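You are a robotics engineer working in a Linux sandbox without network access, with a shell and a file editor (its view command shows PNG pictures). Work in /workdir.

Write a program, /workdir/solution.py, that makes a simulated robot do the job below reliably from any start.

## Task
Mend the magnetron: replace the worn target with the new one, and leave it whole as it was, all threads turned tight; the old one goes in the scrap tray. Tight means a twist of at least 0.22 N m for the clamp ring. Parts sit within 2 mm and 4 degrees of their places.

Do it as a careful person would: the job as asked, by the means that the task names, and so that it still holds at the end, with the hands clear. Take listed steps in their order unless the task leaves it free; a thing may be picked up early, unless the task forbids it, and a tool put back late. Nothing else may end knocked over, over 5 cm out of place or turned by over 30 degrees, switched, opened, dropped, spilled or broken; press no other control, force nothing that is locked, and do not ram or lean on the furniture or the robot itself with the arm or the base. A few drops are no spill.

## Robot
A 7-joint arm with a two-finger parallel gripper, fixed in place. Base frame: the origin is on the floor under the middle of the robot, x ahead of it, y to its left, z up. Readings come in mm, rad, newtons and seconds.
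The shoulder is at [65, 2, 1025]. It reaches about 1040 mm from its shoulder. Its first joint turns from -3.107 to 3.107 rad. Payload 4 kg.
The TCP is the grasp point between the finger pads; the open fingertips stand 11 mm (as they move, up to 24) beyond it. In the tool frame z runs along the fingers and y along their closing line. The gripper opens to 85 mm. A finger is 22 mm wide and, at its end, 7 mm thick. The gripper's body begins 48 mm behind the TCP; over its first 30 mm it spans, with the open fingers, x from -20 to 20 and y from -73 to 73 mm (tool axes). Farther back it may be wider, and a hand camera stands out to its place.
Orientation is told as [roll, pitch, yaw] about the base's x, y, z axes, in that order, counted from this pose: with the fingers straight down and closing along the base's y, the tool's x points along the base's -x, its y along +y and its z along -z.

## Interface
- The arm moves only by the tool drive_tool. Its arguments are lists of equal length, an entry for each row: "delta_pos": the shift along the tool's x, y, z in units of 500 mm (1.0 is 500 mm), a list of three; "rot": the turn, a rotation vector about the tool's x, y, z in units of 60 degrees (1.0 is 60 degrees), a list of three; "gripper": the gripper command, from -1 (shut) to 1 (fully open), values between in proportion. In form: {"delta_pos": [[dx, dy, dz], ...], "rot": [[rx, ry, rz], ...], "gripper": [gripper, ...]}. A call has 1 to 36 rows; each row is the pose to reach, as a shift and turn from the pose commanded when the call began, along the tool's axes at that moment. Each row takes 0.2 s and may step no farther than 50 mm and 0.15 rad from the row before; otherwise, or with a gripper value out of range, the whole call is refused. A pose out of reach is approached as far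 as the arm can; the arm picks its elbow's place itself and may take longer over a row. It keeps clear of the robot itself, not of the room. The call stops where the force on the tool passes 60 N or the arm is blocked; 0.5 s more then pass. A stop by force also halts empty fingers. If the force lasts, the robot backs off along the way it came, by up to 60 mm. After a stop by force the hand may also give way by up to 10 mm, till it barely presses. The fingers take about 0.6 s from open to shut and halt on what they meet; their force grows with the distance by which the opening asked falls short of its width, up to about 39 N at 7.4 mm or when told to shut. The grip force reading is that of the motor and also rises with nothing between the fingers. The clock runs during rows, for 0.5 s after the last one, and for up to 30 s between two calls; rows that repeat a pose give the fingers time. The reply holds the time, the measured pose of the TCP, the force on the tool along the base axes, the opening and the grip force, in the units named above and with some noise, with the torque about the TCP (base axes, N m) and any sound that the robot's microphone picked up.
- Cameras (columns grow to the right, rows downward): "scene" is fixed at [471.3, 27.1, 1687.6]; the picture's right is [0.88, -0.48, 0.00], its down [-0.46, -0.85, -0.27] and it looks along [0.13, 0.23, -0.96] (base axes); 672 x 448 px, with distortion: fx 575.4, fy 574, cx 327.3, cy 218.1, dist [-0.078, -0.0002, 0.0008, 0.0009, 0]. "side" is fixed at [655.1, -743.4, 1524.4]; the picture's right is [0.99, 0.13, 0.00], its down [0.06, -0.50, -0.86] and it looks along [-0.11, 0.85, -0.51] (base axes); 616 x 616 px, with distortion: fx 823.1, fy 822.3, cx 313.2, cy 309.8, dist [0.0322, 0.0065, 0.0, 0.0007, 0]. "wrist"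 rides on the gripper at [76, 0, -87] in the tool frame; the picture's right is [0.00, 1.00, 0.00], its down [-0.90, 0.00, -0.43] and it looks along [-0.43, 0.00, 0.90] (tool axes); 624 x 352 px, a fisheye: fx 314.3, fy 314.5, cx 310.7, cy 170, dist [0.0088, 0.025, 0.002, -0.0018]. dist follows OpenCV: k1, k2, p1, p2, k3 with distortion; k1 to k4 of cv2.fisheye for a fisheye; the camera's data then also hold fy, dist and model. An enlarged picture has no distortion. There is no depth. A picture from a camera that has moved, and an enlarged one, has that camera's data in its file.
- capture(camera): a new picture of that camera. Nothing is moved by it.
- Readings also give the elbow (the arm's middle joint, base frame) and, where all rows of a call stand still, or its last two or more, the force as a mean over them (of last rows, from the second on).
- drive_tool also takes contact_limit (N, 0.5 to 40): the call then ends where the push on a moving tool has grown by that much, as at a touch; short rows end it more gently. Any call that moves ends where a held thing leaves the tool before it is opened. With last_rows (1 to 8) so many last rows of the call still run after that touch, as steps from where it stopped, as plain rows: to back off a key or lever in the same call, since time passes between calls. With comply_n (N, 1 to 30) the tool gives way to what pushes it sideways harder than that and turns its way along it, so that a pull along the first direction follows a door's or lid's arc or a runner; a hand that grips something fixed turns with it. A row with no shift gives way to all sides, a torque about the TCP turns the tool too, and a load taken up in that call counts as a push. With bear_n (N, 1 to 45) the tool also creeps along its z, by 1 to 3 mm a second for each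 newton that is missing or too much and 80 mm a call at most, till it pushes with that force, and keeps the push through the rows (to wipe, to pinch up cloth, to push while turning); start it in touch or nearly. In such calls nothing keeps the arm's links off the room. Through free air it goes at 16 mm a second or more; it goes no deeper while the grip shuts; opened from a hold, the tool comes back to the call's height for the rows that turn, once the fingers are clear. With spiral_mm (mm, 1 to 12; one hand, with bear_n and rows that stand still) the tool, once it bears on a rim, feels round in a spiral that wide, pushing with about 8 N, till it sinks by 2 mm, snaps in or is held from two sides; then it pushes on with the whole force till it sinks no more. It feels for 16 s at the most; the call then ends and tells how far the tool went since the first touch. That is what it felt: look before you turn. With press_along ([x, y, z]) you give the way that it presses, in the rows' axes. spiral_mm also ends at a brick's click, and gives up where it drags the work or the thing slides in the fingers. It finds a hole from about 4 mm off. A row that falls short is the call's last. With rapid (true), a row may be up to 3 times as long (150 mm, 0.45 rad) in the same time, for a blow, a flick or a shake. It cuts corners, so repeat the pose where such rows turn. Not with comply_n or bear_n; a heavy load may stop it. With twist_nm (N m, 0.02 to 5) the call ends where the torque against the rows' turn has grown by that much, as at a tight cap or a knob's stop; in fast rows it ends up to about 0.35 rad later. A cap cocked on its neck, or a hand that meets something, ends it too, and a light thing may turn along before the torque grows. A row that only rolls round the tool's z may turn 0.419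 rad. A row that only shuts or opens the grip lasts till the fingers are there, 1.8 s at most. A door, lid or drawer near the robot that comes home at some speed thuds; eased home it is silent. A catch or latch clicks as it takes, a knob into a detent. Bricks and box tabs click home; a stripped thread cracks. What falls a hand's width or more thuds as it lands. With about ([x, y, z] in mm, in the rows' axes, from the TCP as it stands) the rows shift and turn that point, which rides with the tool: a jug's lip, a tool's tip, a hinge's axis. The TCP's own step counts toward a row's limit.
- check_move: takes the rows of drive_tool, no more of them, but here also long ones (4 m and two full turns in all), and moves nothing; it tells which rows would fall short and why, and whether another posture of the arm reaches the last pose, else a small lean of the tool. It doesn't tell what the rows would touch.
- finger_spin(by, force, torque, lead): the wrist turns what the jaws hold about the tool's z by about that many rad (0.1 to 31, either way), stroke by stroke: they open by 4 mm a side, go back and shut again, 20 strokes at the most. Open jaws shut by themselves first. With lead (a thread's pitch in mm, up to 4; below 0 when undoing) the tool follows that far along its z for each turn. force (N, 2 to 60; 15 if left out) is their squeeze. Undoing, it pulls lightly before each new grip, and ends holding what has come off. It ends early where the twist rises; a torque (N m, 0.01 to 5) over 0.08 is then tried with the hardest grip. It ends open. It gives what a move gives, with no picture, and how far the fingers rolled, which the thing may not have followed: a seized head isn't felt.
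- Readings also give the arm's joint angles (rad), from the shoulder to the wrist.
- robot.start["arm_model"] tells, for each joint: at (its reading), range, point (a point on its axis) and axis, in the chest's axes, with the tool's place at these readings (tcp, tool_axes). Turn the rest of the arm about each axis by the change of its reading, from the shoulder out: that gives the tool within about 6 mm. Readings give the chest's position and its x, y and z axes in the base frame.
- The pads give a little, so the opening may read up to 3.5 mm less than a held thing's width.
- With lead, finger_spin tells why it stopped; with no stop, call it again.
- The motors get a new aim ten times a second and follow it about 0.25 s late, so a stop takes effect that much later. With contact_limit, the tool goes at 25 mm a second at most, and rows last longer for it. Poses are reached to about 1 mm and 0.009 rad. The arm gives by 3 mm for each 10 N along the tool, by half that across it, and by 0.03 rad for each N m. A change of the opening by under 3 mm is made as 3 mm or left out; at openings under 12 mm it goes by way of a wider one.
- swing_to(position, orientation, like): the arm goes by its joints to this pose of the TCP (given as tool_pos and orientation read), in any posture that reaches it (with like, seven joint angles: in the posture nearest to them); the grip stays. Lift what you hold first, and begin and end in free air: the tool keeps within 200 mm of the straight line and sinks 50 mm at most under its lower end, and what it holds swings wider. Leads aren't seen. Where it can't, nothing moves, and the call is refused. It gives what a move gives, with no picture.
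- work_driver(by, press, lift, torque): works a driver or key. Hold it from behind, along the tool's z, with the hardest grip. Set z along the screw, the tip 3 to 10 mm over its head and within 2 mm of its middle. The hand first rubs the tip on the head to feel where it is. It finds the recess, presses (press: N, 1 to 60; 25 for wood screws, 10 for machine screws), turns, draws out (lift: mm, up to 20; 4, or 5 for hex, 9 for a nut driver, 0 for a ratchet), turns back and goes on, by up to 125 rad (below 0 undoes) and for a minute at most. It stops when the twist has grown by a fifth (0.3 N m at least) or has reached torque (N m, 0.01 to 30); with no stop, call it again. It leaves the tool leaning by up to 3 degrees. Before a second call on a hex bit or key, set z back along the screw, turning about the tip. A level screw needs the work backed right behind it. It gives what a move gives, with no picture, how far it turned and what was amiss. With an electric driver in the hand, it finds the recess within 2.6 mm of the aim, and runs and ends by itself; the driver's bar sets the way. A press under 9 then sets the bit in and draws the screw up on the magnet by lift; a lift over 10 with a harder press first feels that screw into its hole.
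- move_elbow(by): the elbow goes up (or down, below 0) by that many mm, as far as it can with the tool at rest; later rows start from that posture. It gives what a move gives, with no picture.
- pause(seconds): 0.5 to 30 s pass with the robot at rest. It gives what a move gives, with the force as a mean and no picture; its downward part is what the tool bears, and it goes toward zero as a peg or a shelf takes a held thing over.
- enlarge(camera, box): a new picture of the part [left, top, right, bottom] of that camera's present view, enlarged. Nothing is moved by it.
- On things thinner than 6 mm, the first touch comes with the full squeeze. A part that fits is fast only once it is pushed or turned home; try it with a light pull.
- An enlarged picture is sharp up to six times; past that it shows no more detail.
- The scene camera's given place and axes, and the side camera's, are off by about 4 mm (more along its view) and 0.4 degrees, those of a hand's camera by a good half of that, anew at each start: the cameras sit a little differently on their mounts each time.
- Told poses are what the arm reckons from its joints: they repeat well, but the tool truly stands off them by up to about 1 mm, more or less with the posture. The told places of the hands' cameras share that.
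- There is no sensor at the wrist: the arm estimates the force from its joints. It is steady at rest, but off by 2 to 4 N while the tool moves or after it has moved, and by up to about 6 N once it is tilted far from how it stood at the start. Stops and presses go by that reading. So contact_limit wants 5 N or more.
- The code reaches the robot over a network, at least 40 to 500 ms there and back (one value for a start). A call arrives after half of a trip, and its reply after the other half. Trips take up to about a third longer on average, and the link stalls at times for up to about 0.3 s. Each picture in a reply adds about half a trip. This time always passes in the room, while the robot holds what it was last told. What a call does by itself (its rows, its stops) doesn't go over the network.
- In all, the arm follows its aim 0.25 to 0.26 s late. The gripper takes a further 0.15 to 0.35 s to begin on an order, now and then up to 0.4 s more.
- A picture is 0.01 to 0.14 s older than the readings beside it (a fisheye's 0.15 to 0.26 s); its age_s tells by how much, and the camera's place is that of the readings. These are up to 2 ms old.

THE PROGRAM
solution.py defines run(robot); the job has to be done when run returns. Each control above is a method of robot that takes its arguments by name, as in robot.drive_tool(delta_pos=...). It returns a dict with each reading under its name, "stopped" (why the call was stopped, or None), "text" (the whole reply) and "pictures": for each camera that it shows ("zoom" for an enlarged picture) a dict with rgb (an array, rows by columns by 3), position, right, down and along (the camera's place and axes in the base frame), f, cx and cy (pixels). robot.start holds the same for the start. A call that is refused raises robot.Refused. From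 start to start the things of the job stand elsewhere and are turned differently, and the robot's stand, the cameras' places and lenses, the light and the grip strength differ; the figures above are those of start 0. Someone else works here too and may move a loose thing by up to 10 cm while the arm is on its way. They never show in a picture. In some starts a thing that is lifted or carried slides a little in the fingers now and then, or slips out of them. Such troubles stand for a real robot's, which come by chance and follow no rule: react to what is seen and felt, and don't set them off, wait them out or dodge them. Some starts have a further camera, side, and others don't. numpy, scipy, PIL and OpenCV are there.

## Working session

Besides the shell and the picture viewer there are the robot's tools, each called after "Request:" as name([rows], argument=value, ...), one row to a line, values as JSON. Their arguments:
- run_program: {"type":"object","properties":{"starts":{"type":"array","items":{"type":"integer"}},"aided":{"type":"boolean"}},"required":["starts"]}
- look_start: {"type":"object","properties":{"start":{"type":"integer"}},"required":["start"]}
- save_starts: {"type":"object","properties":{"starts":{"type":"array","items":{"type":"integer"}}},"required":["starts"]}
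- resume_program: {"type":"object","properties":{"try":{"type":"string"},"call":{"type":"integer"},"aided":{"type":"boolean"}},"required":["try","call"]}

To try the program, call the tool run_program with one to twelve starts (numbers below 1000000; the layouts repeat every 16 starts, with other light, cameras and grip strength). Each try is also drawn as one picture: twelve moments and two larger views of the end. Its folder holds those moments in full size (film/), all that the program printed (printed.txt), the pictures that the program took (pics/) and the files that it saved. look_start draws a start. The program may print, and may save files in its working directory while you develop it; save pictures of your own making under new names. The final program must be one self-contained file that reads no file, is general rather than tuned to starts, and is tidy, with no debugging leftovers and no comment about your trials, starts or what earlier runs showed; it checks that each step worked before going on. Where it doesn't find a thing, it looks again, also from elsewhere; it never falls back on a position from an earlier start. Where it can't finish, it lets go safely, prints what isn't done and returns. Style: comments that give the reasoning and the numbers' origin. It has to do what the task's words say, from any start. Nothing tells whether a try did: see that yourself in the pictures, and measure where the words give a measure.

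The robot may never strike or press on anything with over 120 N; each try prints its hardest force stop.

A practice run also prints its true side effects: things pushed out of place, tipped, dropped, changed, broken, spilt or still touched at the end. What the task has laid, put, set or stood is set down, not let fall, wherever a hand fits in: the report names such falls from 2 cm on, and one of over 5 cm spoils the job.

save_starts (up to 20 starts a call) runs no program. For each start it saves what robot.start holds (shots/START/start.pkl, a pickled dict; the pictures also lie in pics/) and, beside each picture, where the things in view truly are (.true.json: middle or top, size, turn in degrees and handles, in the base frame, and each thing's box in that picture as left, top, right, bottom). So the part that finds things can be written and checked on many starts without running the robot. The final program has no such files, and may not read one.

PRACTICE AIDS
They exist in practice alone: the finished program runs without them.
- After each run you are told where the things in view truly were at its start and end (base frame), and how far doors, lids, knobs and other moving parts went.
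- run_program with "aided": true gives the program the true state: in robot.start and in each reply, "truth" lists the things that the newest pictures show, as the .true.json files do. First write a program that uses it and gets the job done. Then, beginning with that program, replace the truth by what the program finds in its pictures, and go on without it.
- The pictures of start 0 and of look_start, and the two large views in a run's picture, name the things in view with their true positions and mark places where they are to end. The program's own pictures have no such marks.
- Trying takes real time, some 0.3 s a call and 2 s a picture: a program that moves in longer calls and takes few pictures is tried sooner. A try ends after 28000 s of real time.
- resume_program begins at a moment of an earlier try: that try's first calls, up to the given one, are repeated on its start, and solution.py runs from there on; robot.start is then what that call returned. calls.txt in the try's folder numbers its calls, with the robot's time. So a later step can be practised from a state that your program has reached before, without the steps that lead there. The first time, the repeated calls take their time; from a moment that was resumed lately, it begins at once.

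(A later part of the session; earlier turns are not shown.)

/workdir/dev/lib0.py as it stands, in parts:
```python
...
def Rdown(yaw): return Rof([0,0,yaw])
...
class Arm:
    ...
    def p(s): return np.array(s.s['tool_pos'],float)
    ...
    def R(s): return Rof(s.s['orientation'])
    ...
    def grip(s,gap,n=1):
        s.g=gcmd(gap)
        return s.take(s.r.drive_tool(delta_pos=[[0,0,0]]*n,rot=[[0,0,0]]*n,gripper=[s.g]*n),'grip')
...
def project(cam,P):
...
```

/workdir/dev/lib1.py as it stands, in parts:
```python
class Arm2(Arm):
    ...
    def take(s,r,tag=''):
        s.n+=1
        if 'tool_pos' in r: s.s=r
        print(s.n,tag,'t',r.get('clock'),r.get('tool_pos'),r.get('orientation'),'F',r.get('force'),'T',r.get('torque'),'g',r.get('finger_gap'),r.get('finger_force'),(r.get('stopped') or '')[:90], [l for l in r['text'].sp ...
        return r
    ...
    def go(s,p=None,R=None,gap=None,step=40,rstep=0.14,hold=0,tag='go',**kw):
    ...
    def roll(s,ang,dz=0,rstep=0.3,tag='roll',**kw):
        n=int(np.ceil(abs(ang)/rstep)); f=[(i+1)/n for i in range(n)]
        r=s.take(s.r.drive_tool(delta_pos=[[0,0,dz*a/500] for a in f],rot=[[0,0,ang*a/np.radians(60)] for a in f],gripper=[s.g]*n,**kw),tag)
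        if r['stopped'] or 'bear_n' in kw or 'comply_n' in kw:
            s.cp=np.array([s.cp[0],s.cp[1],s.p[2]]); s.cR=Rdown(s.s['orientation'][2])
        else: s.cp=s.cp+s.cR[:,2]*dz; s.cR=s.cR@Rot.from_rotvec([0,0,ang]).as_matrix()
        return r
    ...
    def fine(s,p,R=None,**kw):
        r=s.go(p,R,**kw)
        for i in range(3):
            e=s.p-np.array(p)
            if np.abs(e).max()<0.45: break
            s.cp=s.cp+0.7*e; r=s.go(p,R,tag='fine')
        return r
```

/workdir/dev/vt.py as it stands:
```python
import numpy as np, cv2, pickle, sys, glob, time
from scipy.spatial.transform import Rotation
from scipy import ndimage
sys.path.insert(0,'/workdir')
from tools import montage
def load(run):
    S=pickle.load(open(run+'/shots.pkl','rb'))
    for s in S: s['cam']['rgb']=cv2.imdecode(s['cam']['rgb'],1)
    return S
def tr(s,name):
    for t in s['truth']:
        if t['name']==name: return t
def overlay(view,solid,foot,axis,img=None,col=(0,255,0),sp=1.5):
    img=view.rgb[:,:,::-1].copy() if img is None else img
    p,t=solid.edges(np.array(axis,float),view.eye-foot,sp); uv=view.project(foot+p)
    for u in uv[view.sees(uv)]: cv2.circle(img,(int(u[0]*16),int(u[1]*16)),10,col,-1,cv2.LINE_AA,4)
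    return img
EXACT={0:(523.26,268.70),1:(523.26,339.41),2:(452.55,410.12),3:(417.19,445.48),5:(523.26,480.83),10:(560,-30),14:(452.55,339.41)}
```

```bash
cd /workdir; cat dev/lib0.py dev/lib1.py dev/e8.py
```

```text
import numpy as np, cv2, pickle
from scipy.spatial.transform import Rotation as Rot
R0=np.diag([-1.,1.,-1.])
def Rof(o): return Rot.from_euler('xyz',o).as_matrix()@R0
def Rdown(yaw): return Rof([0,0,yaw])
def gcmd(gap): return float(np.clip(gap/85*2-1,-1,1))
class Arm:
    def __init__(s,robot):
        s.r=robot; s.s=robot.start; s.g=gcmd(s.s['finger_gap']); s.n=0; s.log=[]; s.cams=dict(s.s.get('pictures',{}))
    @property
    def p(s): return np.array(s.s['tool_pos'],float)
    @property
    def R(s): return Rof(s.s['orientation'])
    def take(s,r,tag=''):
        s.n+=1
        if 'tool_pos' in r: s.s=r
        print(s.n,tag,'t',r.get('clock'),'p',r.get('tool_pos'),'o',r.get('orientation'),'F',r.get('force'),'T',r.get('torque'),'gap',r.get('finger_gap'),r.get('finger_force'),'stop',r.get('stopped'),list(r.get('pictures',{})))
        return r
    def go(s,p=None,R=None,gap=None,step=40,rstep=0.14,hold=0,tag='go',**kw):
        p=s.p if p is None else np.array(p,float); R=s.R if R is None else R
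        if gap is not None: s.g=gcmd(gap)
        while True:
            d=s.R.T@(p-s.p); w=Rot.from_matrix(s.R.T@R).as_rotvec()
            n=int(max(1,np.ceil(np.linalg.norm(d)/step),np.ceil(np.linalg.norm(w)/rstep)))
            m=min(n,36-hold)
            f=[(i+1)/n for i in range(m)]; f+= [f[-1]]*hold
            r=s.take(s.r.drive_tool(delta_pos=[list(d*a/500) for a in f],rot=[list(w*a/np.radians(60)) for a in f],gripper=[s.g]*len(f),**kw),tag)
            if m==n or r['stopped']: return r
    def grip(s,gap,n=1):
        s.g=gcmd(gap)
        return s.take(s.r.drive_tool(delta_pos=[[0,0,0]]*n,rot=[[0,0,0]]*n,gripper=[s.g]*n),'grip')
    def cap(s,c):
        r=s.r.capture(camera=c); s.n+=1; return r['pictures'][c]
    def zoom_at(s,c,P,half):
        if c=='wrist' or c not in s.cams: s.cams[c]=s.cap(c)
        cam=s.cams[c]
        u=project(cam,np.array([P],float))[0]
        r=s.r.enlarge(camera=c,box=[int(u[0]-half),int(u[1]-half),int(u[0]+half),int(u[1]+half)]); s.n+=1
        return r
def project(cam,P):
    M=np.array([cam['right'],cam['down'],cam['along']]); q=(np.asarray(P,float)-cam['position'])@M.T
    x=q[...,0]/q[...,2]; y=q[...,1]/q[...,2]; k=cam.get('dist'); 
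    if k is not None and cam.get('model')=='fisheye':
        r=np.hypot(q[...,0],q[...,1])+1e-12; t=np.arctan2(r,q[...,2]); td=t*(1+k[0]*t**2+k[1]*t**4+k[2]*t**6+k[3]*t**8)
        x=q[...,0]/r*td; y=q[...,1]/r*td
    elif k is not None:
        r2=x*x+y*y; g=1+k[0]*r2+k[1]*r2**2+k[4]*r2**3
        x,y=x*g+2*k[2]*x*y+k[3]*(r2+2*x*x),y*g+k[2]*(r2+2*y*y)+2*k[3]*x*y
    return np.stack([cam['f']*x+cam['cx'],cam.get('fy',cam['f'])*y+cam['cy']],-1)
def thing(r,name):
    for t in r.get('truth',[]):
        if t['name']==name: return t
def show(r):
    for t in r.get('truth',[]):
        if 'carton' not in t['name']: print('     ',t)
def brief(r,names=('clamp ring','worn target','new target')):
    print('     ',[(t['name'],t['centre'],t['yaw'],t['tilt'],t['foot_top_z']) for t in r.get('truth',[]) if t['name'] in names])
def extra(r):
    print('     |',' | '.join(l for l in r['text'].split('\n') if not l.startswith(('clock','tool_pos','orientation','force:','torque:','finger_','elbow','chest'))))
class Arm2(Arm):
    def __init__(s,robot):
        super().__init__(robot); s.sync()
    def sync(s): s.cp=s.p; s.cR=s.R
    def take(s,r,tag=''):
        s.n+=1
        if 'tool_pos' in r: s.s=r
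        print(s.n,tag,'t',r.get('clock'),r.get('tool_pos'),r.get('orientation'),'F',r.get('force'),'T',r.get('torque'),'g',r.get('finger_gap'),r.get('finger_force'),(r.get('stopped') or '')[:90], [l for l in r['text'].split('\n') if 'sound' in l or 'hear' in l] or '')
        return r
    def rows(s,poses,grips=None,tag='go',**kw):
        grips=grips or [s.g]*len(poses)
        r=s.take(s.r.drive_tool(delta_pos=[list(s.cR.T@(p-s.cp)/500) for p,R in poses],rot=[list(Rot.from_matrix(s.cR.T@R).as_rotvec()/np.radians(60)) for p,R in poses],gripper=grips,**kw),tag)
        if 'bear_n' in kw or 'comply_n' in kw: s.sync()
        elif r['stopped']:
            d=poses[-1][0]-s.cp; n=np.linalg.norm(d)
            if n>0.1: s.cp=s.cp+d/n*((s.p-s.cp)@d/n)
            else: s.sync()
        else: s.cp,s.cR=poses[-1]
        return r
    def go(s,p=None,R=None,gap=None,step=40,rstep=0.14,hold=0,tag='go',**kw):
        p=s.cp if p is None else np.array(p,float); R=s.cR if R is None else R
        if gap is not None: s.g=gcmd(gap)
        while True:
            d=p-s.cp; w=Rot.from_matrix(s.cR.T@R).as_rotvec()
            n=int(max(1,np.ceil(np.linalg.norm(d)/step),np.ceil(np.linalg.norm(w)/rstep)))
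            m=min(n,36-hold)
            f=[(i+1)/n for i in range(m)]; f+= [f[-1]]*hold
            r=s.rows([(s.cp+d*a,s.cR@Rot.from_rotvec(w*a).as_matrix()) for a in f],tag=tag,**kw)
            if m==n or r['stopped']: return r
    def roll(s,ang,dz=0,rstep=0.3,tag='roll',**kw):
        n=int(np.ceil(abs(ang)/rstep)); f=[(i+1)/n for i in range(n)]
        r=s.take(s.r.drive_tool(delta_pos=[[0,0,dz*a/500] for a in f],rot=[[0,0,ang*a/np.radians(60)] for a in f],gripper=[s.g]*n,**kw),tag)
        if r['stopped'] or 'bear_n' in kw or 'comply_n' in kw:
            s.cp=np.array([s.cp[0],s.cp[1],s.p[2]]); s.cR=Rdown(s.s['orientation'][2])
        else: s.cp=s.cp+s.cR[:,2]*dz; s.cR=s.cR@Rot.from_rotvec([0,0,ang]).as_matrix()
        return r
    def err(s,p=None,R=None):
        p=s.cp if p is None else p; R=s.cR if R is None else R
        print('      err',np.round(s.p-p,1),np.round(Rot.from_matrix(s.R@R.T).as_rotvec(),3))

    def fine(s,p,R=None,**kw):
        r=s.go(p,R,**kw)
        for i in range(3):
            e=s.p-np.array(p)
            if np.abs(e).max()<0.45: break
            s.cp=s.cp+0.7*e; r=s.go(p,R,tag='fine')
        return r
def tip(g): return 11+np.sqrt(57.5**2-(37-(85-g)/2)**2)-44
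SH=[]
def run(robot):
  try: job(robot)
  except Exception as e:
    import traceback; traceback.print_exc()
  finally:
    pickle.dump(SH,open('shots.pkl','wb')); print(' '*1600)
def job(robot):
    a=Arm2(robot); T={}
    def note(r,tag,c):
        cam=dict(r['pictures'][c]); cam['rgb']=cv2.imencode('.png',cam['rgb'])[1]
        tr=[t for t in r.get('truth',[]) if 'carton' not in t['name']]
        SH.append(dict(tag=tag,cam=cam,p=a.p,R=a.R,gap=a.s['finger_gap'],truth=tr))
        for t in tr:
            c0=np.array(t.get('centre',t.get('top')),float)
            if t['name']=='scrap tray': c0[2]=744
            if t['name'] in T and t['name']!=a.held and np.linalg.norm(T[t['name']][0]-c0)>4: print('## MOVED',tag,t['name'],T[t['name']][0],c0,t.get('tilt'))
            T[t['name']]=(c0,t)
        return r['pictures'][c]
    a.held=None
    def cap(c,tag): return note(robot.capture(camera=c),tag,c)
    W=robot.start['pictures']['wrist']; M0=a.R.T@np.array([W['right'],W['down'],W['along']]).T; t0=a.R.T@(W['position']-a.p)
    def zoom(P,rad,tag):
        M=a.R@M0; cam=dict(W,position=a.p+a.R@t0,right=M[:,0],down=M[:,1],along=M[:,2])
        u=project(cam,np.array([P],float))[0]; h=rad/np.linalg.norm(P-cam['position'])*W['f']
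        H,Wd=W['rgb'].shape[:2]
        note(robot.enlarge(camera='wrist',box=[int(max(0,u[0]-h)),int(max(0,u[1]-h)),int(min(Wd,u[0]+h)),int(min(H,u[1]+h))]),tag,'zoom')
    def hand(name,tag):
        zoom(a.p+a.R@[0,0,22],45,'hand '+name+' '+tag)
        t=T[name][1]; print('## HAND',name,tag,np.round(a.R.T@(T[name][0]-a.p),1),t['tilt'],a.s['finger_gap'])
    def yawof(xy,psi): return np.arctan2(xy[1],xy[0]-60)+psi
    def turn(psi,xy):
        want=np.pi+psi; a.roll(a.s['joint angles'][6]-want,rstep=0.4); a.go(R=Rdown(a.s['orientation'][2]))
    note(robot.start,'start scene','scene'); note(robot.start,'start wrist','wrist')
    x,y=T['shield'][0][:2]; my=np.radians(T['shield'][1]['yaw'])
    az=np.arctan2(y,x-60); yaw=az-np.pi/2; R=Rdown(yaw)
    P=np.array([60+300*np.cos(az-0.9),300*np.sin(az-0.9),1080.])
    r=a.take(robot.swing_to(position=list(P),orientation=[0,0,yaw-0.9],like=[az-0.9,0.3,0,1.5,0,1.3,np.pi/2]),'swing'); a.cp=P; a.cR=Rdown(yaw-0.9)
    cap('scene','park'); cap('wrist','park')
    a.go([x,y,1050],R); cap('scene','above'); cap('wrist','above')
    a.go([x,y,910])
    for k,psi in enumerate([-0.6,-2.2,-3.8,-5.4]):
        turn(psi,(x,y)); zoom(np.array([x,y,820]),55,'cal'); cap('wrist','cal')
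    turn(-np.pi/2,(x,y))
    Rm=Rot.from_euler('z',my).as_matrix()[:2,:2]
    obst=[T['new target'][0][:2],T['scrap tray'][0][:2]]; spots={}
    for n in ('dust cover','shield','clamp ring'):
        C=[np.array([x,y])+Rm@v for v in ([-115,-80],[0,-120],[115,-85],[-130,-10],[-200,-70],[190,-75],[-60,-125],[60,-125])]
        spots[n]=max(C,key=lambda c:min(min(np.linalg.norm(c-o) for o in obst),110)); obst.append(spots[n])
    def bail(m): raise RuntimeError(m)
    def carry(name,p,R=None):
        r=a.go(p,R)
        if r['stopped'] or a.s['finger_gap']<10:
            cap('scene','drop'); cap('wrist','drop'); a.take(robot.pause(seconds=3)); cap('scene','drop'); print('## DROP',name,T[name][1]); bail('drop')
    def put(name,xy,zc,gap):
        carry(name,[*xy,a.cp[2]],Rdown(yawof(xy,-np.pi/2))); hand(name,'over'); cap('wrist','over spot'); carry(name,[*xy,zc+8]); hand(name,'low'); a.go([*xy,zc-5],step=3,contact_limit=6); a.grip(gap); a.go([*xy,900]); cap('wrist','put'); a.held=None
    def lift(name,z):
        a.grip(0); a.held=name; carry(name,a.cp+[0,0,8]); carry(name,[*a.cp[:2],z]); hand(name,'lifted')
    def fetch(name,gap,dz,z,yw=None):
        for i in range(3):
            c=T[name][0]; a.go([*c[:2],900],Rdown(yawof(c,-np.pi/2) if yw is None else yw),gap=gap); cap('wrist','find '+name)
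            c=T[name][0]; a.go([*c[:2],max(c[2]+75,850 if yw is not None else 0)]); zoom(c,45,'near '+name)
            if np.linalg.norm(T[name][0]-c)<3: break
        a.fine([*c[:2],c[2]+dz+25]); a.go([*c[:2],c[2]+dz],step=10); lift(name,z)
    def seat(name,zc,gap):
        carry(name,[x,y,a.cp[2]],R); hand(name,'over')
        t=T[name][0]; o=t[:2]-a.p[:2]; o=o if np.abs(o).max()>1.2 else 0*o
        a.fine([x-o[0],y-o[1],zc]); a.go([x-o[0],y-o[1],zc-70],step=3,contact_limit=7); hand(name,'seated')
    a.go([x,y,890],R,gap=40); a.fine([x,y,864.5]); lift('dust cover',885); put('dust cover',spots['dust cover'],774.5,40)
    a.go([x,y,900],R,gap=75); a.go([x,y,880]); zoom(np.array([x,y,825]),45,'top shield'); a.fine([x,y,835]); lift('shield',895); put('shield',spots['shield'],795,75)
    a.go([x,y,900],R,gap=62); a.go([x,y,880]); zoom(np.array([x,y,820]),45,'top ring'); a.roll(a.s['joint angles'][6]+2.6,rstep=0.4); a.fine([x,y,828.5])
    tot=0; a.held='clamp ring'
    for i in range(6):
        a.grip(0); z0=a.p[2]; a.go([a.cp[0],a.cp[1],z0+3.5]); free=False
        for k in range(4):
            z1=a.p[2]; r=a.roll(-1.3,dz=-0.207,rstep=0.2,twist_nm=0.9); tot+=1.3
            if a.p[2]-z1>1.5: free=True; break
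            if r['stopped']: break
        if free: break
        a.go(a.cp-[0,0,3.5]); a.grip(62); a.roll(a.s['joint angles'][6]+2.6,rstep=0.4)
    print('## UNDO',tot,free)
    carry('clamp ring',a.cp+[0,0,20]); carry('clamp ring',[x,y,880]); turn(-np.pi/2,(x,y)); hand('clamp ring','lifted'); put('clamp ring',spots['clamp ring'],764,62)
    a.go([x,y,900],R,gap=55); a.go([x,y,875]); zoom(np.array([x,y,820]),45,'top worn'); a.fine([x,y,817.5+tip(38)]); lift('worn target',870)
    cap('scene','tray'); put('worn target',T['scrap tray'][0][:2],775.3,55)
    c=T['new target'][0]; d=Rm.T@(c[:2]-[x,y]); out=np.array([np.sign(d[0]),0]) if abs(d[0])>abs(d[1]) else np.array([0,np.sign(d[1])]); out=Rm@out
    yw=np.arctan2(-out[1],-out[0]) if np.linalg.norm(d)<110 else my+np.pi/2
    psi=(yw-yawof(c,0))%(2*np.pi)-2*np.pi; psi=np.clip(psi,-5.9,-0.4); a.go([*c[:2],900]); turn(psi,c)
    fetch('new target',52,0.5+tip(38)+(2 if T['new target'][1]['tilt'] else 0),870,a.s['orientation'][2]); turn(-np.pi/2,c)
    seat('new target',850,55); a.grip(55); a.go([x,y,875]); zoom(np.array([x,y,820]),45,'top new'); a.held=None; print('## TARGET',T['new target'][1]); a.go([x,y,900])
    fetch('clamp ring',62,13,875); carry('clamp ring',[x,y,875],R); turn(-0.5,(x,y)); R1=R; R=a.cR; seat('clamp ring',856,62); R=R1
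    for i in range(6):
        a.go(a.cp-[0,0,2])
        for k in range(4):
            r=a.roll(1.3,dz=0.207,rstep=0.13,twist_nm=0.4)
            if r['stopped']: break
        if r['stopped']: break
        a.go(a.cp+[0,0,2]); a.grip(62); a.roll(a.s['joint angles'][6]-2.6,rstep=0.4); a.grip(0)
    print('## TIGHT',i,k,[a.roll(0.03)['torque'][2] for k in range(5)]); a.grip(62); a.go([x,y,880]); turn(-np.pi/2,(x,y)); zoom(np.array([x,y,820]),45,'top ring new'); a.held=None; print('## RING',T['clamp ring'][1]); a.go([x,y,900])
    fetch('shield',75,27.5,895); seat('shield',888,75); a.grip(75); a.go([x,y,880]); zoom(np.array([x,y,825]),45,'top shield new'); a.held=None; print('## SHIELD',T['shield'][1]); a.go([x,y,900])
    fetch('dust cover',40,22.5,890); seat('dust cover',876,40); a.grip(40); a.go([x,y,910]); zoom(np.array([x,y,825]),45,'top cover'); print('## COVER',T['dust cover'][1])
```

```bash
cd /workdir; cat > dev/m1.py <<'E'
exec(open('dev/vt.py').read())
S=load('runs/012_start1')
for i,s in enumerate(S): print(i,s['tag'],s['cam']['rgb'].shape,np.round(s['p']),'dist' in s['cam'])
import os; os.makedirs('tmp/s1',exist_ok=True)
for i,s in enumerate(S): cv2.imwrite(f'tmp/s1/{i:03d}.png',s['cam']['rgb'][:,:,::-1])
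E
python3 dev/m1.py; cat tools.py
```

```text
0 start scene (448, 672, 3) [ 451.   88. 1062.] True
1 start wrist (352, 624, 3) [ 451.   88. 1062.] True
2 park (448, 672, 3) [ 350.  -79. 1080.] True
3 park (352, 624, 3) [ 350.  -79. 1080.] True
4 above (448, 672, 3) [ 524.  340. 1050.] True
5 above (352, 624, 3) [ 524.  340. 1050.] True
6 cal (624, 624, 3) [523. 340. 910.] False
7 cal (352, 624, 3) [523. 340. 910.] True
8 cal (624, 624, 3) [523. 340. 910.] False
9 cal (352, 624, 3) [523. 340. 910.] True
10 cal (624, 624, 3) [523. 340. 910.] False
11 cal (352, 624, 3) [523. 340. 910.] True
12 cal (624, 624, 3) [524. 340. 910.] False
13 cal (352, 624, 3) [524. 340. 910.] True
14 hand dust cover lifted (624, 624, 3) [523. 340. 884.] False
15 hand dust cover over (624, 624, 3) [384. 365. 884.] False
16 over spot (352, 624, 3) [384. 365. 884.] True
17 hand dust cover low (624, 624, 3) [385. 365. 781.] False
18 put (352, 624, 3) [385. 364. 900.] True
19 top shield (624, 624, 3) [523. 340. 880.] False
20 hand shield lifted (624, 624, 3) [523. 341. 895.] False
21 hand shield over (624, 624, 3) [438. 256. 895.] False
22 over spot (352, 624, 3) [438. 256. 895.] True
23 hand shield low (624, 624, 3) [438. 256. 802.] False
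24 put (352, 624, 3) [438. 256. 901.] True
25 top ring (624, 624, 3) [523. 340. 880.] False
26 hand clamp ring lifted (624, 624, 3) [523. 340. 880.] False
27 hand clamp ring over (624, 624, 3) [544. 199. 880.] False
28 over spot (352, 624, 3) [544. 199. 880.] True
29 hand clamp ring low (624, 624, 3) [544. 198. 772.] False
30 put (352, 624, 3) [544. 198. 900.] True
31 top worn (624, 624, 3) [523. 340. 876.] False
32 hand worn target lifted (624, 624, 3) [523. 340. 870.] False
33 tray (448, 672, 3) [523. 340. 870.] True
34 hand worn target over (624, 624, 3) [693. 269. 870.] False
35 over spot (352, 624, 3) [693. 269. 870.] True
36 hand worn target low (624, 624, 3) [693. 269. 784.] False
37 put (352, 624, 3) [692. 269. 900.] True
38 find new target (352, 624, 3) [430. 504. 900.] True
39 near new target (624, 624, 3) [430. 504. 851.] False
40 hand new target lifted (624, 624, 3) [430. 505. 871.] False
41 hand new target over (624, 624, 3) [523. 339. 871.] False
42 hand new target seated (624, 624, 3) [524. 338. 842.] False
43 top new (624, 624, 3) [523. 340. 874.] False
44 find clamp ring (352, 624, 3) [544. 200. 900.] True
45 near clamp ring (624, 624, 3) [544. 199. 826.] False
46 hand clamp ring lifted (624, 624, 3) [544. 199. 874.] False
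47 hand clamp ring over (624, 624, 3) [523. 340. 874.] False
48 hand clamp ring seated (624, 624, 3) [524. 339. 830.] False
49 top ring new (624, 624, 3) [524. 339. 880.] False
50 find shield (352, 624, 3) [441. 252. 900.] True
51 near shield (624, 624, 3) [440. 253. 841.] False
52 hand shield lifted (624, 624, 3) [439. 255. 896.] False
53 hand shield over (624, 624, 3) [522. 342. 895.] False
54 hand shield seated (624, 624, 3) [523. 339. 836.] False
55 top shield new (624, 624, 3) [523. 340. 880.] False
56 find dust cover (352, 624, 3) [385. 363. 900.] True
57 near dust cover (624, 624, 3) [384. 362. 827.] False
58 hand dust cover lifted (624, 624, 3) [386. 365. 890.] False
59 hand dust cover over (624, 624, 3) [524. 342. 889.] False
60 hand dust cover seated (624, 624, 3) [523. 340. 867.] False
61 top cover (624, 624, 3) [523. 340. 910.] False
import cv2,numpy as np,sys,glob
def montage(files,out,cols=2,w=None):
    ims=[cv2.imread(f) if isinstance(f,str) else f for f in files]
    if w: ims=[cv2.resize(i,(w,int(i.shape[0]*w/i.shape[1])),interpolation=cv2.INTER_AREA if i.shape[1]>w else cv2.INTER_CUBIC) for i in ims]
    H=max(i.shape[0] for i in ims);W=max(i.shape[1] for i in ims)
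    rows=(len(ims)+cols-1)//cols
    M=np.zeros((H*rows,W*cols,3),np.uint8)
    for k,i in enumerate(ims):
        r,c=divmod(k,cols);M[r*H:r*H+i.shape[0],c*W:c*W+i.shape[1]]=i
    cv2.imwrite(out,M)
if __name__=='__main__':
    montage(sys.argv[4:],sys.argv[1],int(sys.argv[2]),int(sys.argv[3]) or None)
```

View /workdir/start0/pics/000_scene.png

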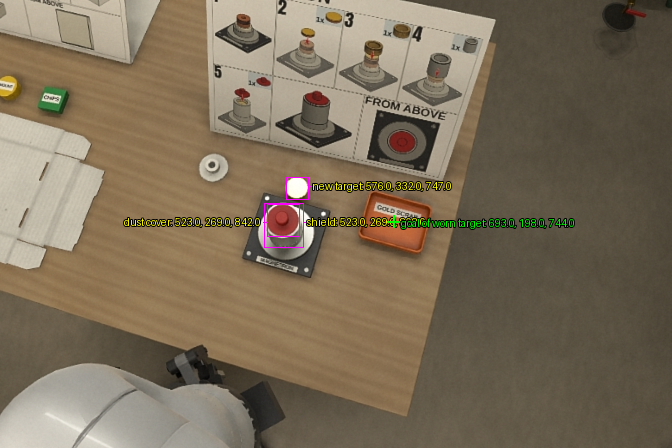

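```bash
cd /workdir; python3 tools.py tmp/a.png 4 400 tmp/s1/{006,014,017,019,020,023,025,026,029,031,032,036}.png; python3 tools.py tmp/b.png 4 400 tmp/s1/{039,040,041,042,043,045,047,048,049,051,057,060}.png;  python3 tools.py tmp/c.png 3 560 tmp/s1/{003,005,007,016,018,024,030,035,037,038,044,056}.png
```

```text
(no output)
```

View /workdir/tmp/a.png

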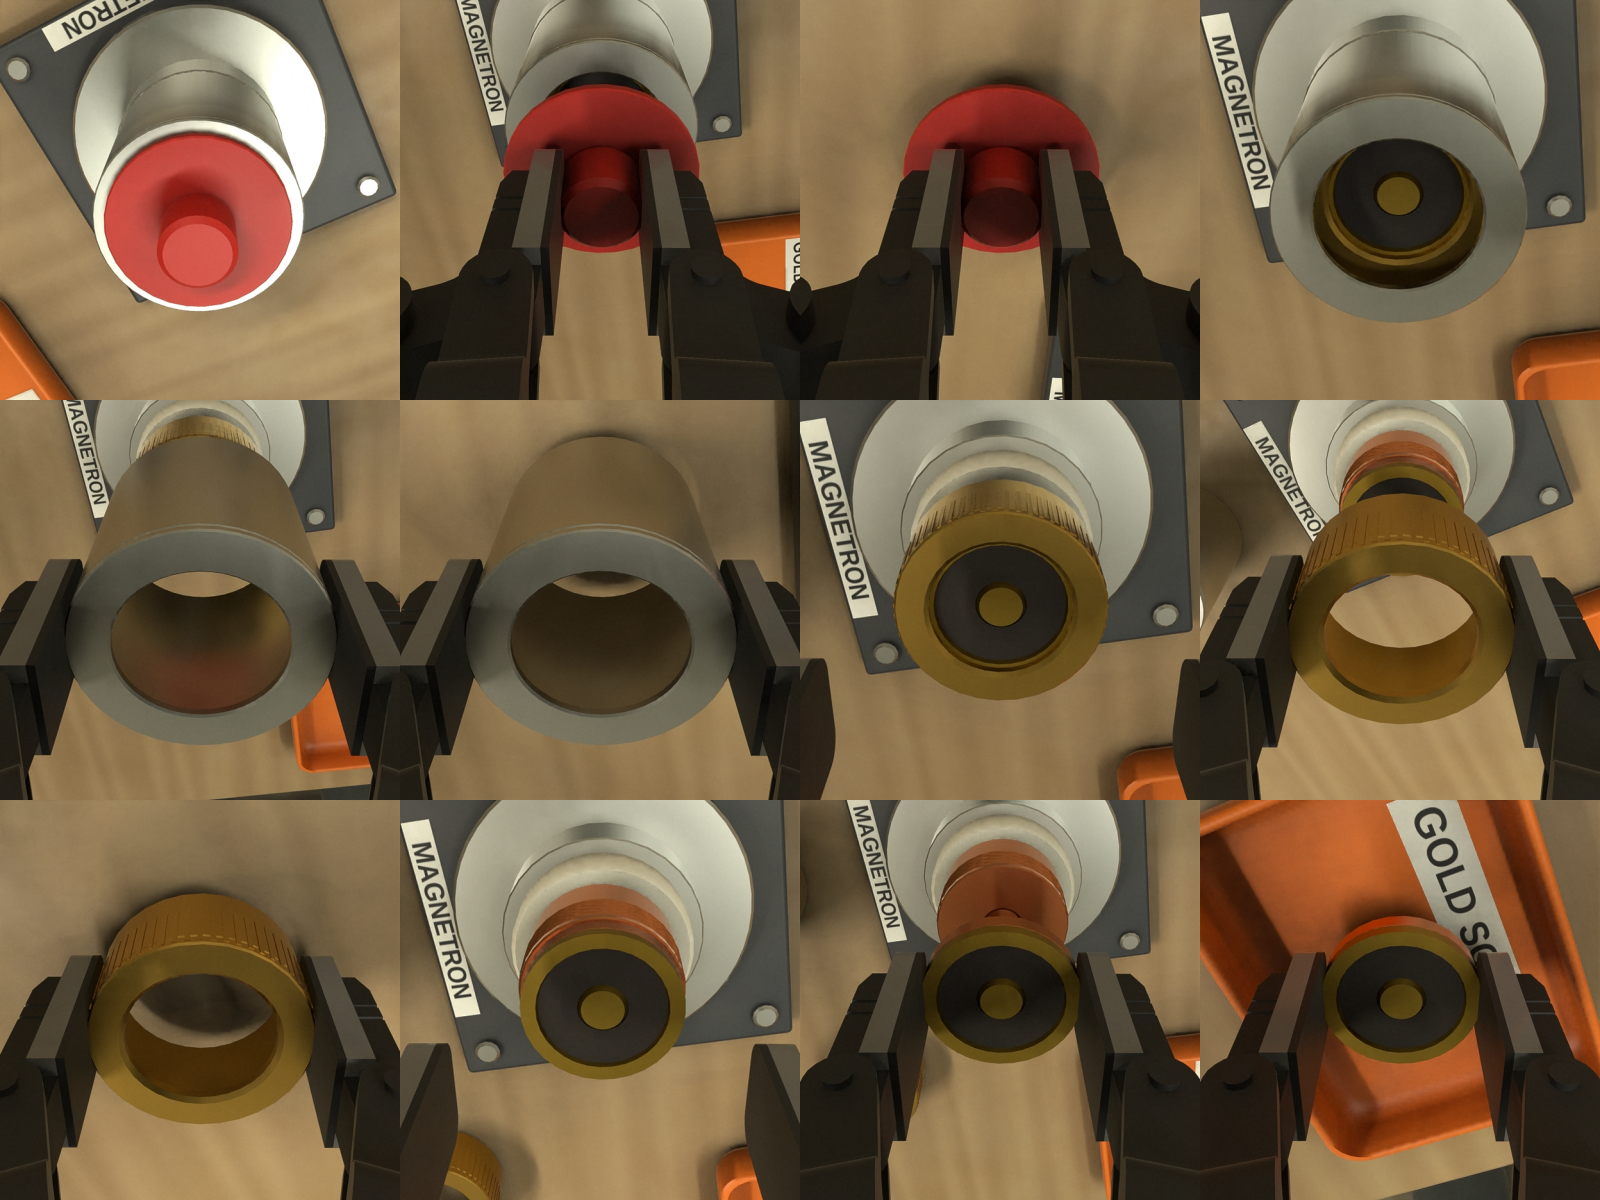

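View /workdir/tmp/b.png

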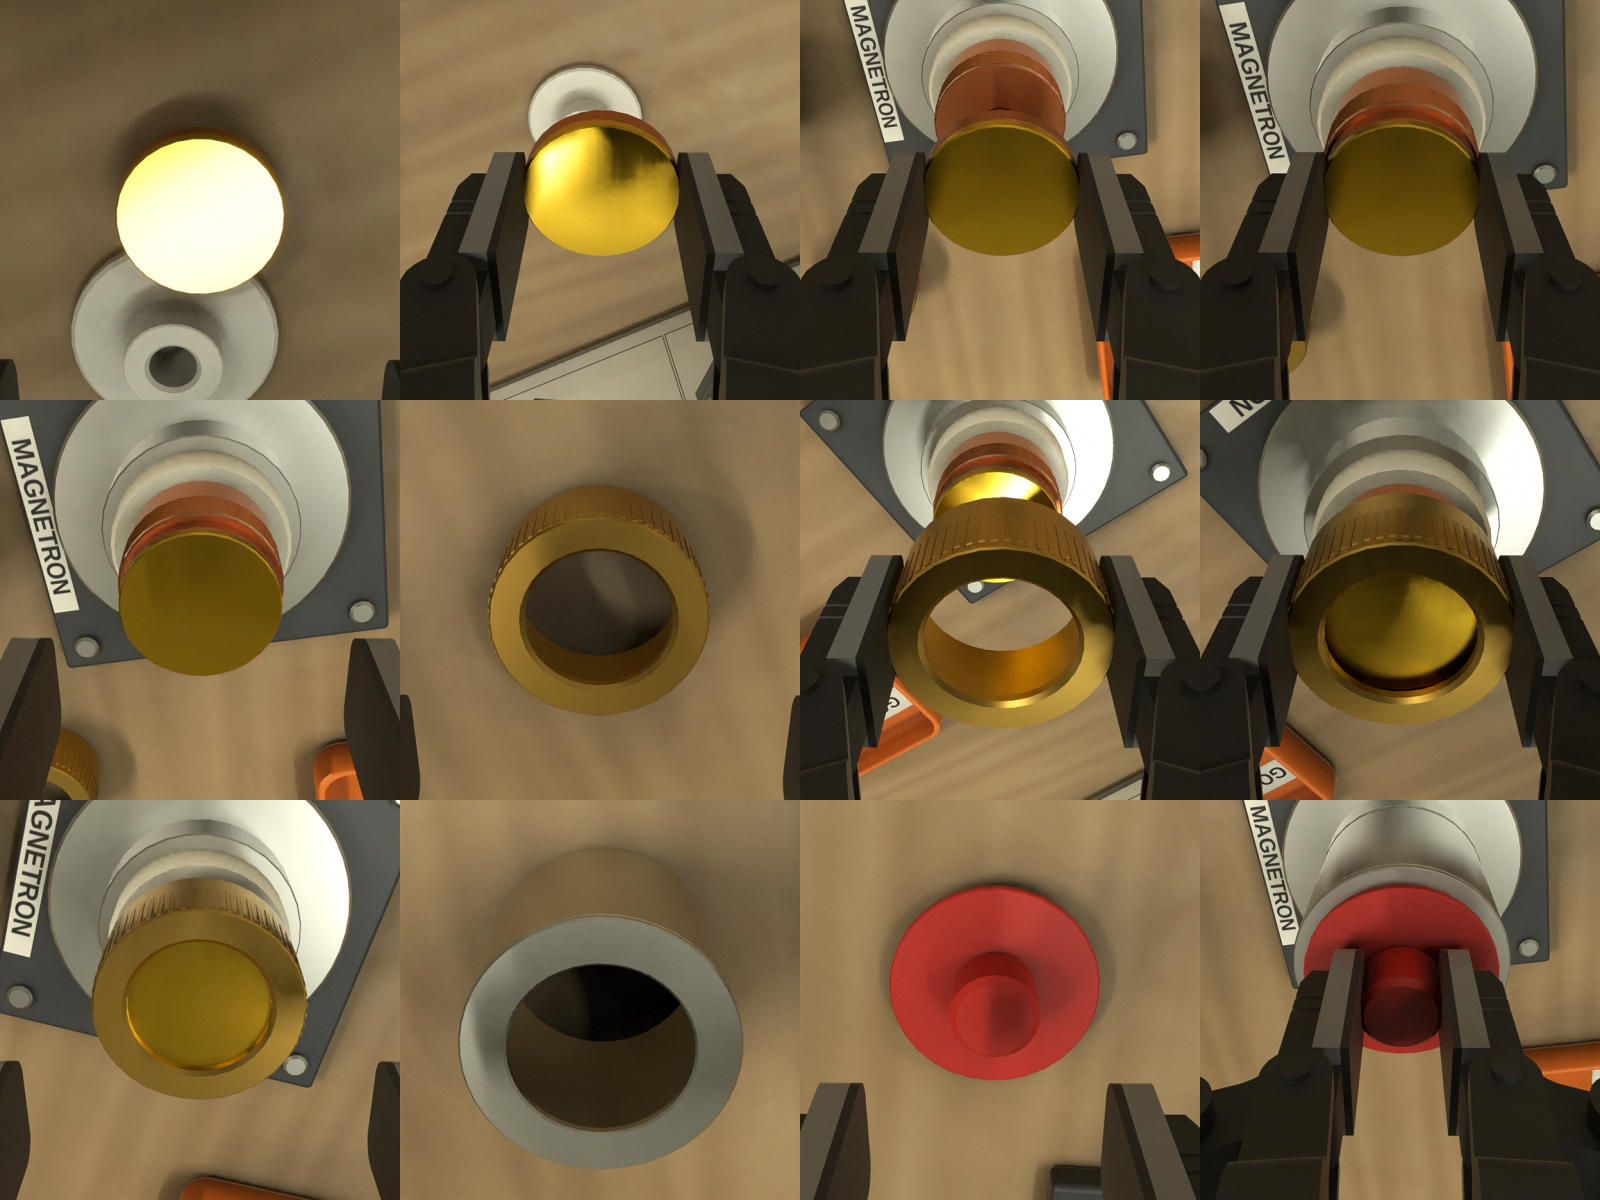

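View /workdir/tmp/c.png

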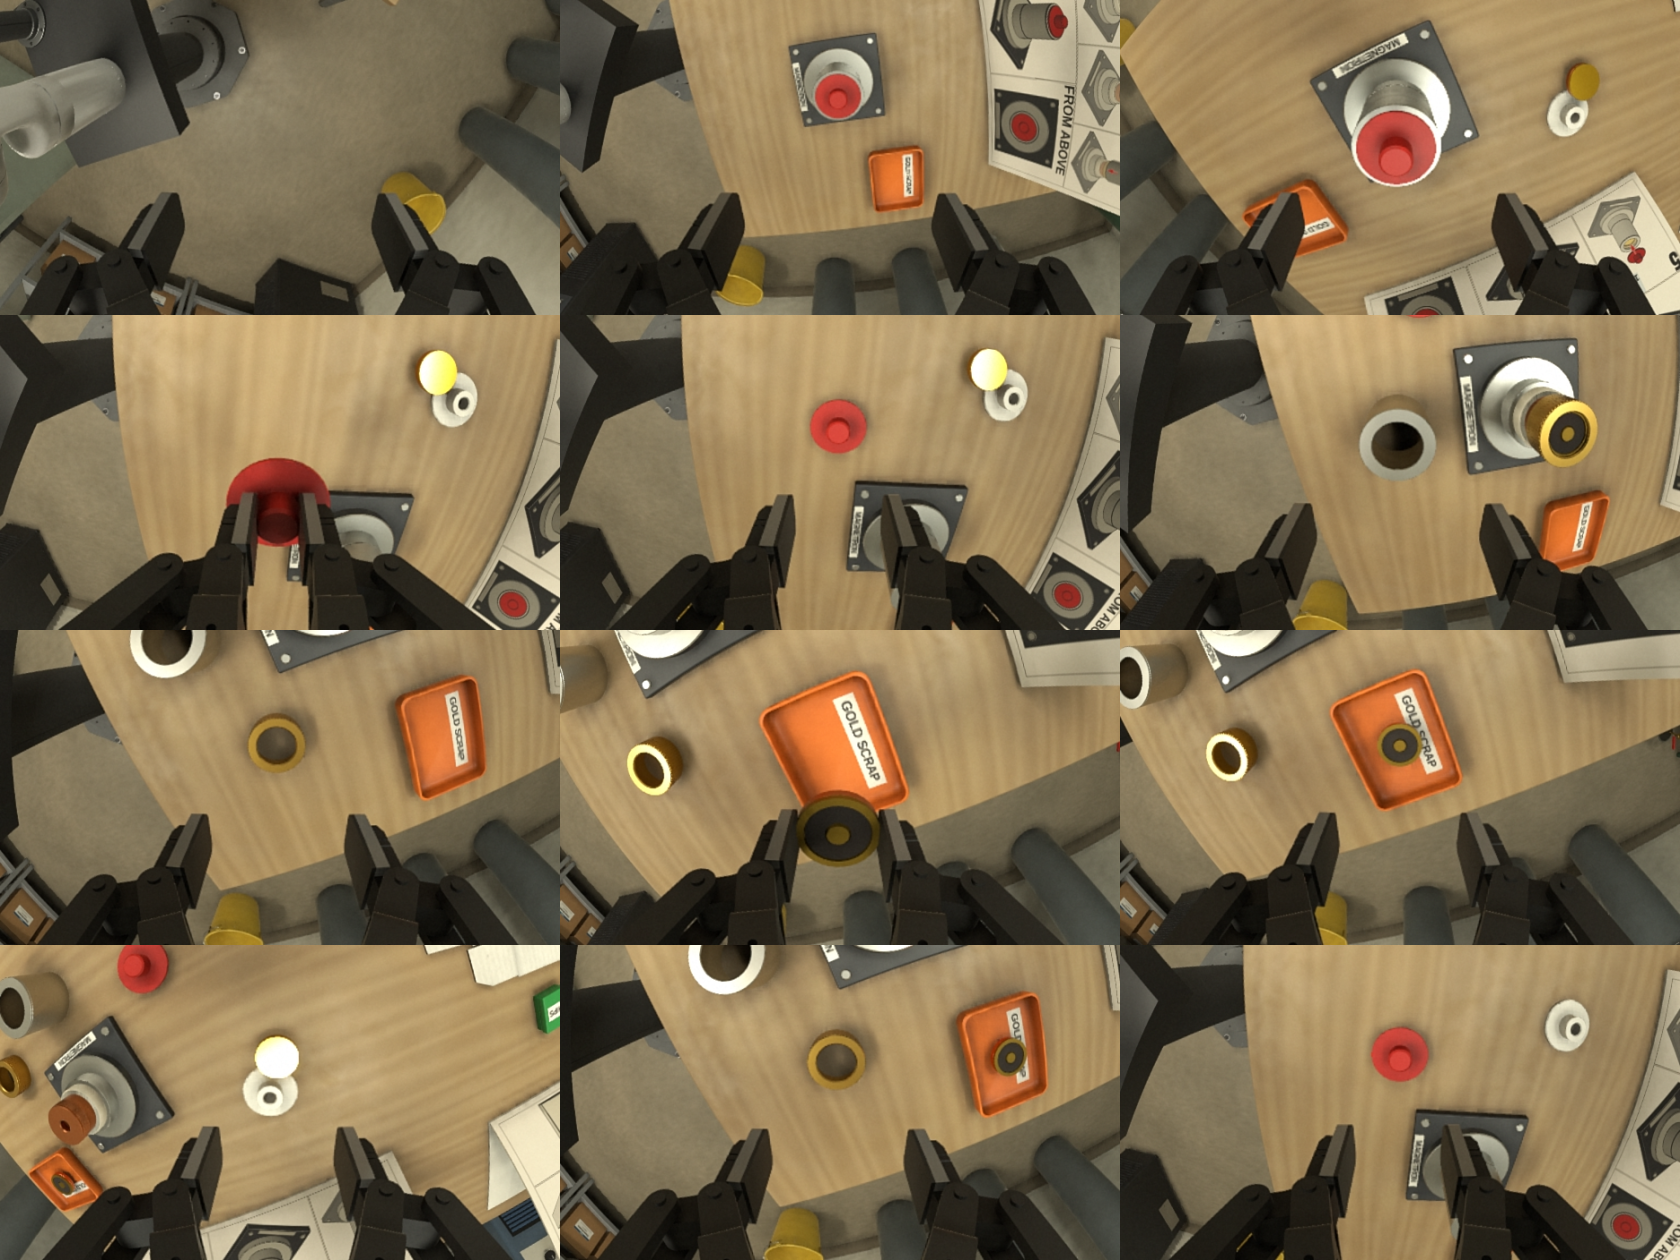

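```bash
cd /workdir; cat > dev/e9.py <<'E'
SH=[]
def run(robot):
  try: job(robot)
  except Exception as e:
    import traceback; traceback.print_exc()
  finally:
    pickle.dump(SH,open('shots.pkl','wb')); print(' '*1600)
def job(robot):
    a=Arm2(robot); T={}
    def note(r,tag,c):
        cam=dict(r['pictures'][c]); cam['rgb']=cv2.imencode('.png',cam['rgb'])[1]
        tr=[t for t in r.get('truth',[]) if 'carton' not in t['name']]
        SH.append(dict(tag=tag,cam=cam,p=a.p,R=a.R,gap=a.s['finger_gap'],truth=tr))
        for t in tr:
            c0=np.array(t.get('centre',t.get('top')),float)
            T[t['name']]=(c0,t)
        return r['pictures'][c]
    def cap(c,tag): return note(robot.capture(camera=c),tag,c)
    W=robot.start['pictures']['wrist']; M0=a.R.T@np.array([W['right'],W['down'],W['along']]).T; t0=a.R.T@(W['position']-a.p)
    def zoom(P,rad,tag,c='wrist'):
        if c=='wrist':
            M=a.R@M0; cam=dict(W,position=a.p+a.R@t0,right=M[:,0],down=M[:,1],along=M[:,2])
        else: cam=robot.start['pictures'][c]
        u=project(cam,np.array([P],float))[0]; h=rad/np.linalg.norm(P-np.array(cam['position']))*cam['f']
        H,Wd=cam['rgb'].shape[:2]
        note(robot.enlarge(camera=c,box=[int(max(0,u[0]-h)),int(max(0,u[1]-h)),int(min(Wd,u[0]+h)),int(min(H,u[1]+h))]),tag,'zoom')
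    def yawof(xy,psi): return np.arctan2(xy[1],xy[0]-60)+psi
    def turn(psi,xy):
        want=np.pi+psi; a.roll(a.s['joint angles'][6]-want,rstep=0.4); a.go(R=Rdown(a.s['orientation'][2]))
    note(robot.start,'start scene','scene'); note(robot.start,'start wrist','wrist')
    x,y=523.26,268.70; my=np.radians(-45)
    az=np.arctan2(y,x-60); yaw=az-np.pi/2; R=Rdown(yaw)
    P=np.array([x,y,1030.])
    r=a.take(robot.swing_to(position=list(P),orientation=[0,0,yaw],like=[az,0.6,0,1.5,0,1.1,np.pi/2]),'swing'); a.cp=P; a.cR=R
    Rm=Rot.from_euler('z',my).as_matrix()[:2,:2]
    def survey(tag,zc,cal=False,xy=None,rad=50):
        X,Y=xy if xy is not None else (x,y); yw=yawof((X,Y),-np.pi/2); Rv=Rdown(yw)
        a.go([X,Y,900],Rv,gap=85)
        for dz in ((75,130) if cal else (70,)):
            a.go([X,Y,zc+dz])
            for psi in ([-0.6,-2.2,-3.8,-5.4] if cal else [-0.6,-3.7]):
                turn(psi,(X,Y)); zoom(np.array([X,Y,zc-8]),rad+(8 if cal else 0),tag+' top')
                if cal: cap('wrist',tag+' fish')
            turn(-np.pi/2,(X,Y))
        # slanted
        for pitch in (0.6,0.95) if xy is None else (0.6,):
            Rs=Rv@Rot.from_rotvec([0,-pitch,0]).as_matrix()
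            c=np.array([X,Y,zc-5]); a.go([X,Y,zc+90]); a.go(R=Rs); a.go(c-Rs[:,2]*62+[0,0,18]); zoom(c-[0,0,10],rad,tag+' slant')
            a.go(c-Rs[:,2]*62+[0,0,70]); a.go([X,Y,zc+90],Rv)
        a.go([X,Y,900],Rv)
    def under(name,dz):
        p0,R0_=a.cp,a.cR; a.go([x-40,y-60,1000],R)
        Rs=R@Rot.from_rotvec([0,1.5,0]).as_matrix(); a.go(R=Rs,rstep=0.1); zoom(a.p+a.R@[0,0,dz],55,'side '+name,'scene')
        Rs=R@Rot.from_rotvec([0,2.1,0]).as_matrix(); a.go([x-40,y-60,1150],R=Rs,rstep=0.1); zoom(a.p+a.R@[0,0,dz],55,'under '+name,'scene')
        a.go([x-40,y-60,1000],R,rstep=0.1); a.go([p0[0],p0[1],1000],R0_); a.go(p0,R0_)
    def put(xy,zc,gap):
        a.go([*xy,a.cp[2]],Rdown(yawof(xy,-np.pi/2))); a.go([*xy,zc+8]); a.go([*xy,zc-5],step=3,contact_limit=6); a.grip(gap); a.go([*xy,900])
    def lift(z):
        a.grip(0); a.go(a.cp+[0,0,8]); a.go([*a.cp[:2],z])
    spots=[np.array([x,y])+Rm@v for v in ([-200,-90],[-110,-110],[0,-125])]
    survey('cover',845,True)
    a.go([x,y,890],R,gap=40); a.fine([x,y,864.5]); lift(885); under('cover',22); put(spots[0],774.5,40)
    survey('shield',830)
    a.go([x,y,900],R,gap=75); a.fine([x,y,835]); lift(895); under('shield',27); put(spots[1],795,75)
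    survey('ring',822)
    a.go([x,y,900],R,gap=62); a.go([x,y,880]); a.roll(a.s['joint angles'][6]+2.6,rstep=0.4); a.fine([x,y,828.5])
    for i in range(6):
        a.grip(0); z0=a.p[2]; a.go([a.cp[0],a.cp[1],z0+3.5]); free=False
        for k in range(4):
            z1=a.p[2]; r=a.roll(-1.3,dz=-0.207,rstep=0.2,twist_nm=0.9)
            if a.p[2]-z1>1.5: free=True; break
            if r['stopped']: break
        if free: break
        a.go(a.cp-[0,0,3.5]); a.grip(62); a.roll(a.s['joint angles'][6]+2.6,rstep=0.4)
    a.go(a.cp+[0,0,20]); a.go([x,y,880]); turn(-np.pi/2,(x,y)); under('ring',13); put(spots[2],764,62)
    survey('worn',820)
    a.go([x,y,900],R,gap=55); a.fine([x,y,817.5+11+np.sqrt(57.5**2-(37-(85-38)/2)**2)-44]); lift(870); under('worn',22); put(T['scrap tray'][0][:2],775.3,55)
    survey('post',815)
E
cat dev/lib0.py dev/lib1.py dev/e9.py > solution.py
```

```text
(no output)
```

Request:
run_program(starts=[0], aided=true)

```text
start 0: the program ran to its end; ended at 401 s after 280 calls; force stops 1, the hardest at 61 N; side effects: none; picture: runs/013_start0/film.png
truly, at the start (base frame, mm): new target middle [576.0, 332.0, 747.0], turned 24.0 degrees; shield middle [523.0, 269.0, 808.0], turned -45.0 degrees; dust cover middle [523.0, 269.0, 842.0], turned -45.0 degrees; scrap tray top [693.0, 198.0, 744.0], turned -45.0 degrees
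truly, at the end (base frame, mm): new target middle [576.0, 332.0, 747.0], turned 24.0 degrees; clamp ring middle [523.0, 269.0, 815.0], turned -45.0 degrees; shield middle [523.0, 269.0, 808.0], turned -64.0 degrees; dust cover middle [319.0, 346.0, 752.0], turned -24.0 degrees; worn target middle [523.0, 269.0, 817.0], turned -45.0 degrees; scrap tray top [693.0, 195.0, 744.0], turned -45.0 degrees; scrap tray middle [693.0, 195.0, 750.0], turned -45.0 degrees; magnetron leaflet middle [712.0, 435.0, 873.0], turned -42.0 degrees; white specimen carton inner wall middle [224.0, 490.0, 741.0], turned to 0.0 degrees (shut 90.0, open 0.0); white specimen carton wall top middle [205.0, 509.0, 741.0], turned to 0.0 degrees (shut 90.0, open 0.0)
truly, parts that move: white specimen carton inner wall turns from 90 (shut) to 0 (open) degrees: 0 at the start, 0 to 0 on the way, 0 at the end; white specimen carton wall top turns from 90 (shut) to 0 (open) degrees: 0 at the start, 0 to 0 on the way, 0 at the end; white specimen carton right front ear turns from 90 (shut) to 0 (open) degrees: -0 at the start, -0 to -0 on the way, -0 at the end; white specimen carton front wall turns from 90 (shut) to 0 (open) degrees: -0 at the start, -0 to -0 on the way, -0 at the end; white specimen carton left front ear turns from 90 (shut) to 0 (open) degrees: -0 at the start, -0 to -0 on the way, -0 at the end; white specimen carton left side turns from 90 (shut) to 0 (open) degrees: -0 at the start, -0 to -0 on the way, -0 at the end; white specimen carton right side turns from 90 (shut) to 0 (open) degrees: -0 at the start, -0 to -0 on the way, -0 at the end
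 924.9] [-0.009, -0.613, -1.044] F [-0.8, -1.0, 1.2] T [0.32, 0.01, 0.11] g 84.8 0.0  
232 go t 392.5 [523.8, 271.0, 899.3] [-0.009, -0.014, -1.049] F [0.1, -0.1, -0.3] T [0.17, 0.06, -0.01] g 84.8 0.2  
233 go t 393.3 [524.1, 270.4, 899.4] [-0.007, -0.014, -1.051] F [-0.3, -0.5, -0.2] T [0.11, 0.0, 0.02] g 84.8 0.0  
234 go t 395.4 [524.2, 270.7, 899.5] [-0.017, -0.962, -1.038] F [1.5, -0.5, 1.2] T [0.27, 0.24, -0.33] g 84.8 0.1  
235 go t 396.4 [499.0, 312.8, 857.7] [-0.017, -0.964, -1.038] F [0.4, -0.1, -2.6] T [-0.05, -0.13, -0.13] g 84.8 0.2  
236 go t 397.8 [499.3, 313.7, 910.4] [-0.017, -0.959, -1.038] F [0.3, -2.2, -0.2] T [0.24, 0.12, 0.0] g 84.8 0.0  
237 go t 399.8 [523.8, 270.4, 899.7] [-0.009, -0.012, -1.049] F [1.3, -1.3, 0.5] T [0.32, 0.41, 0.04] g 84.8 0.0  
238 go t 400.6 [523.7, 269.6, 894.2] [-0.012, -0.012, -1.049] F [0.3, 0.2, 0.0] T [0.05, 0.19, 0.11] g 84.8 0.1
```

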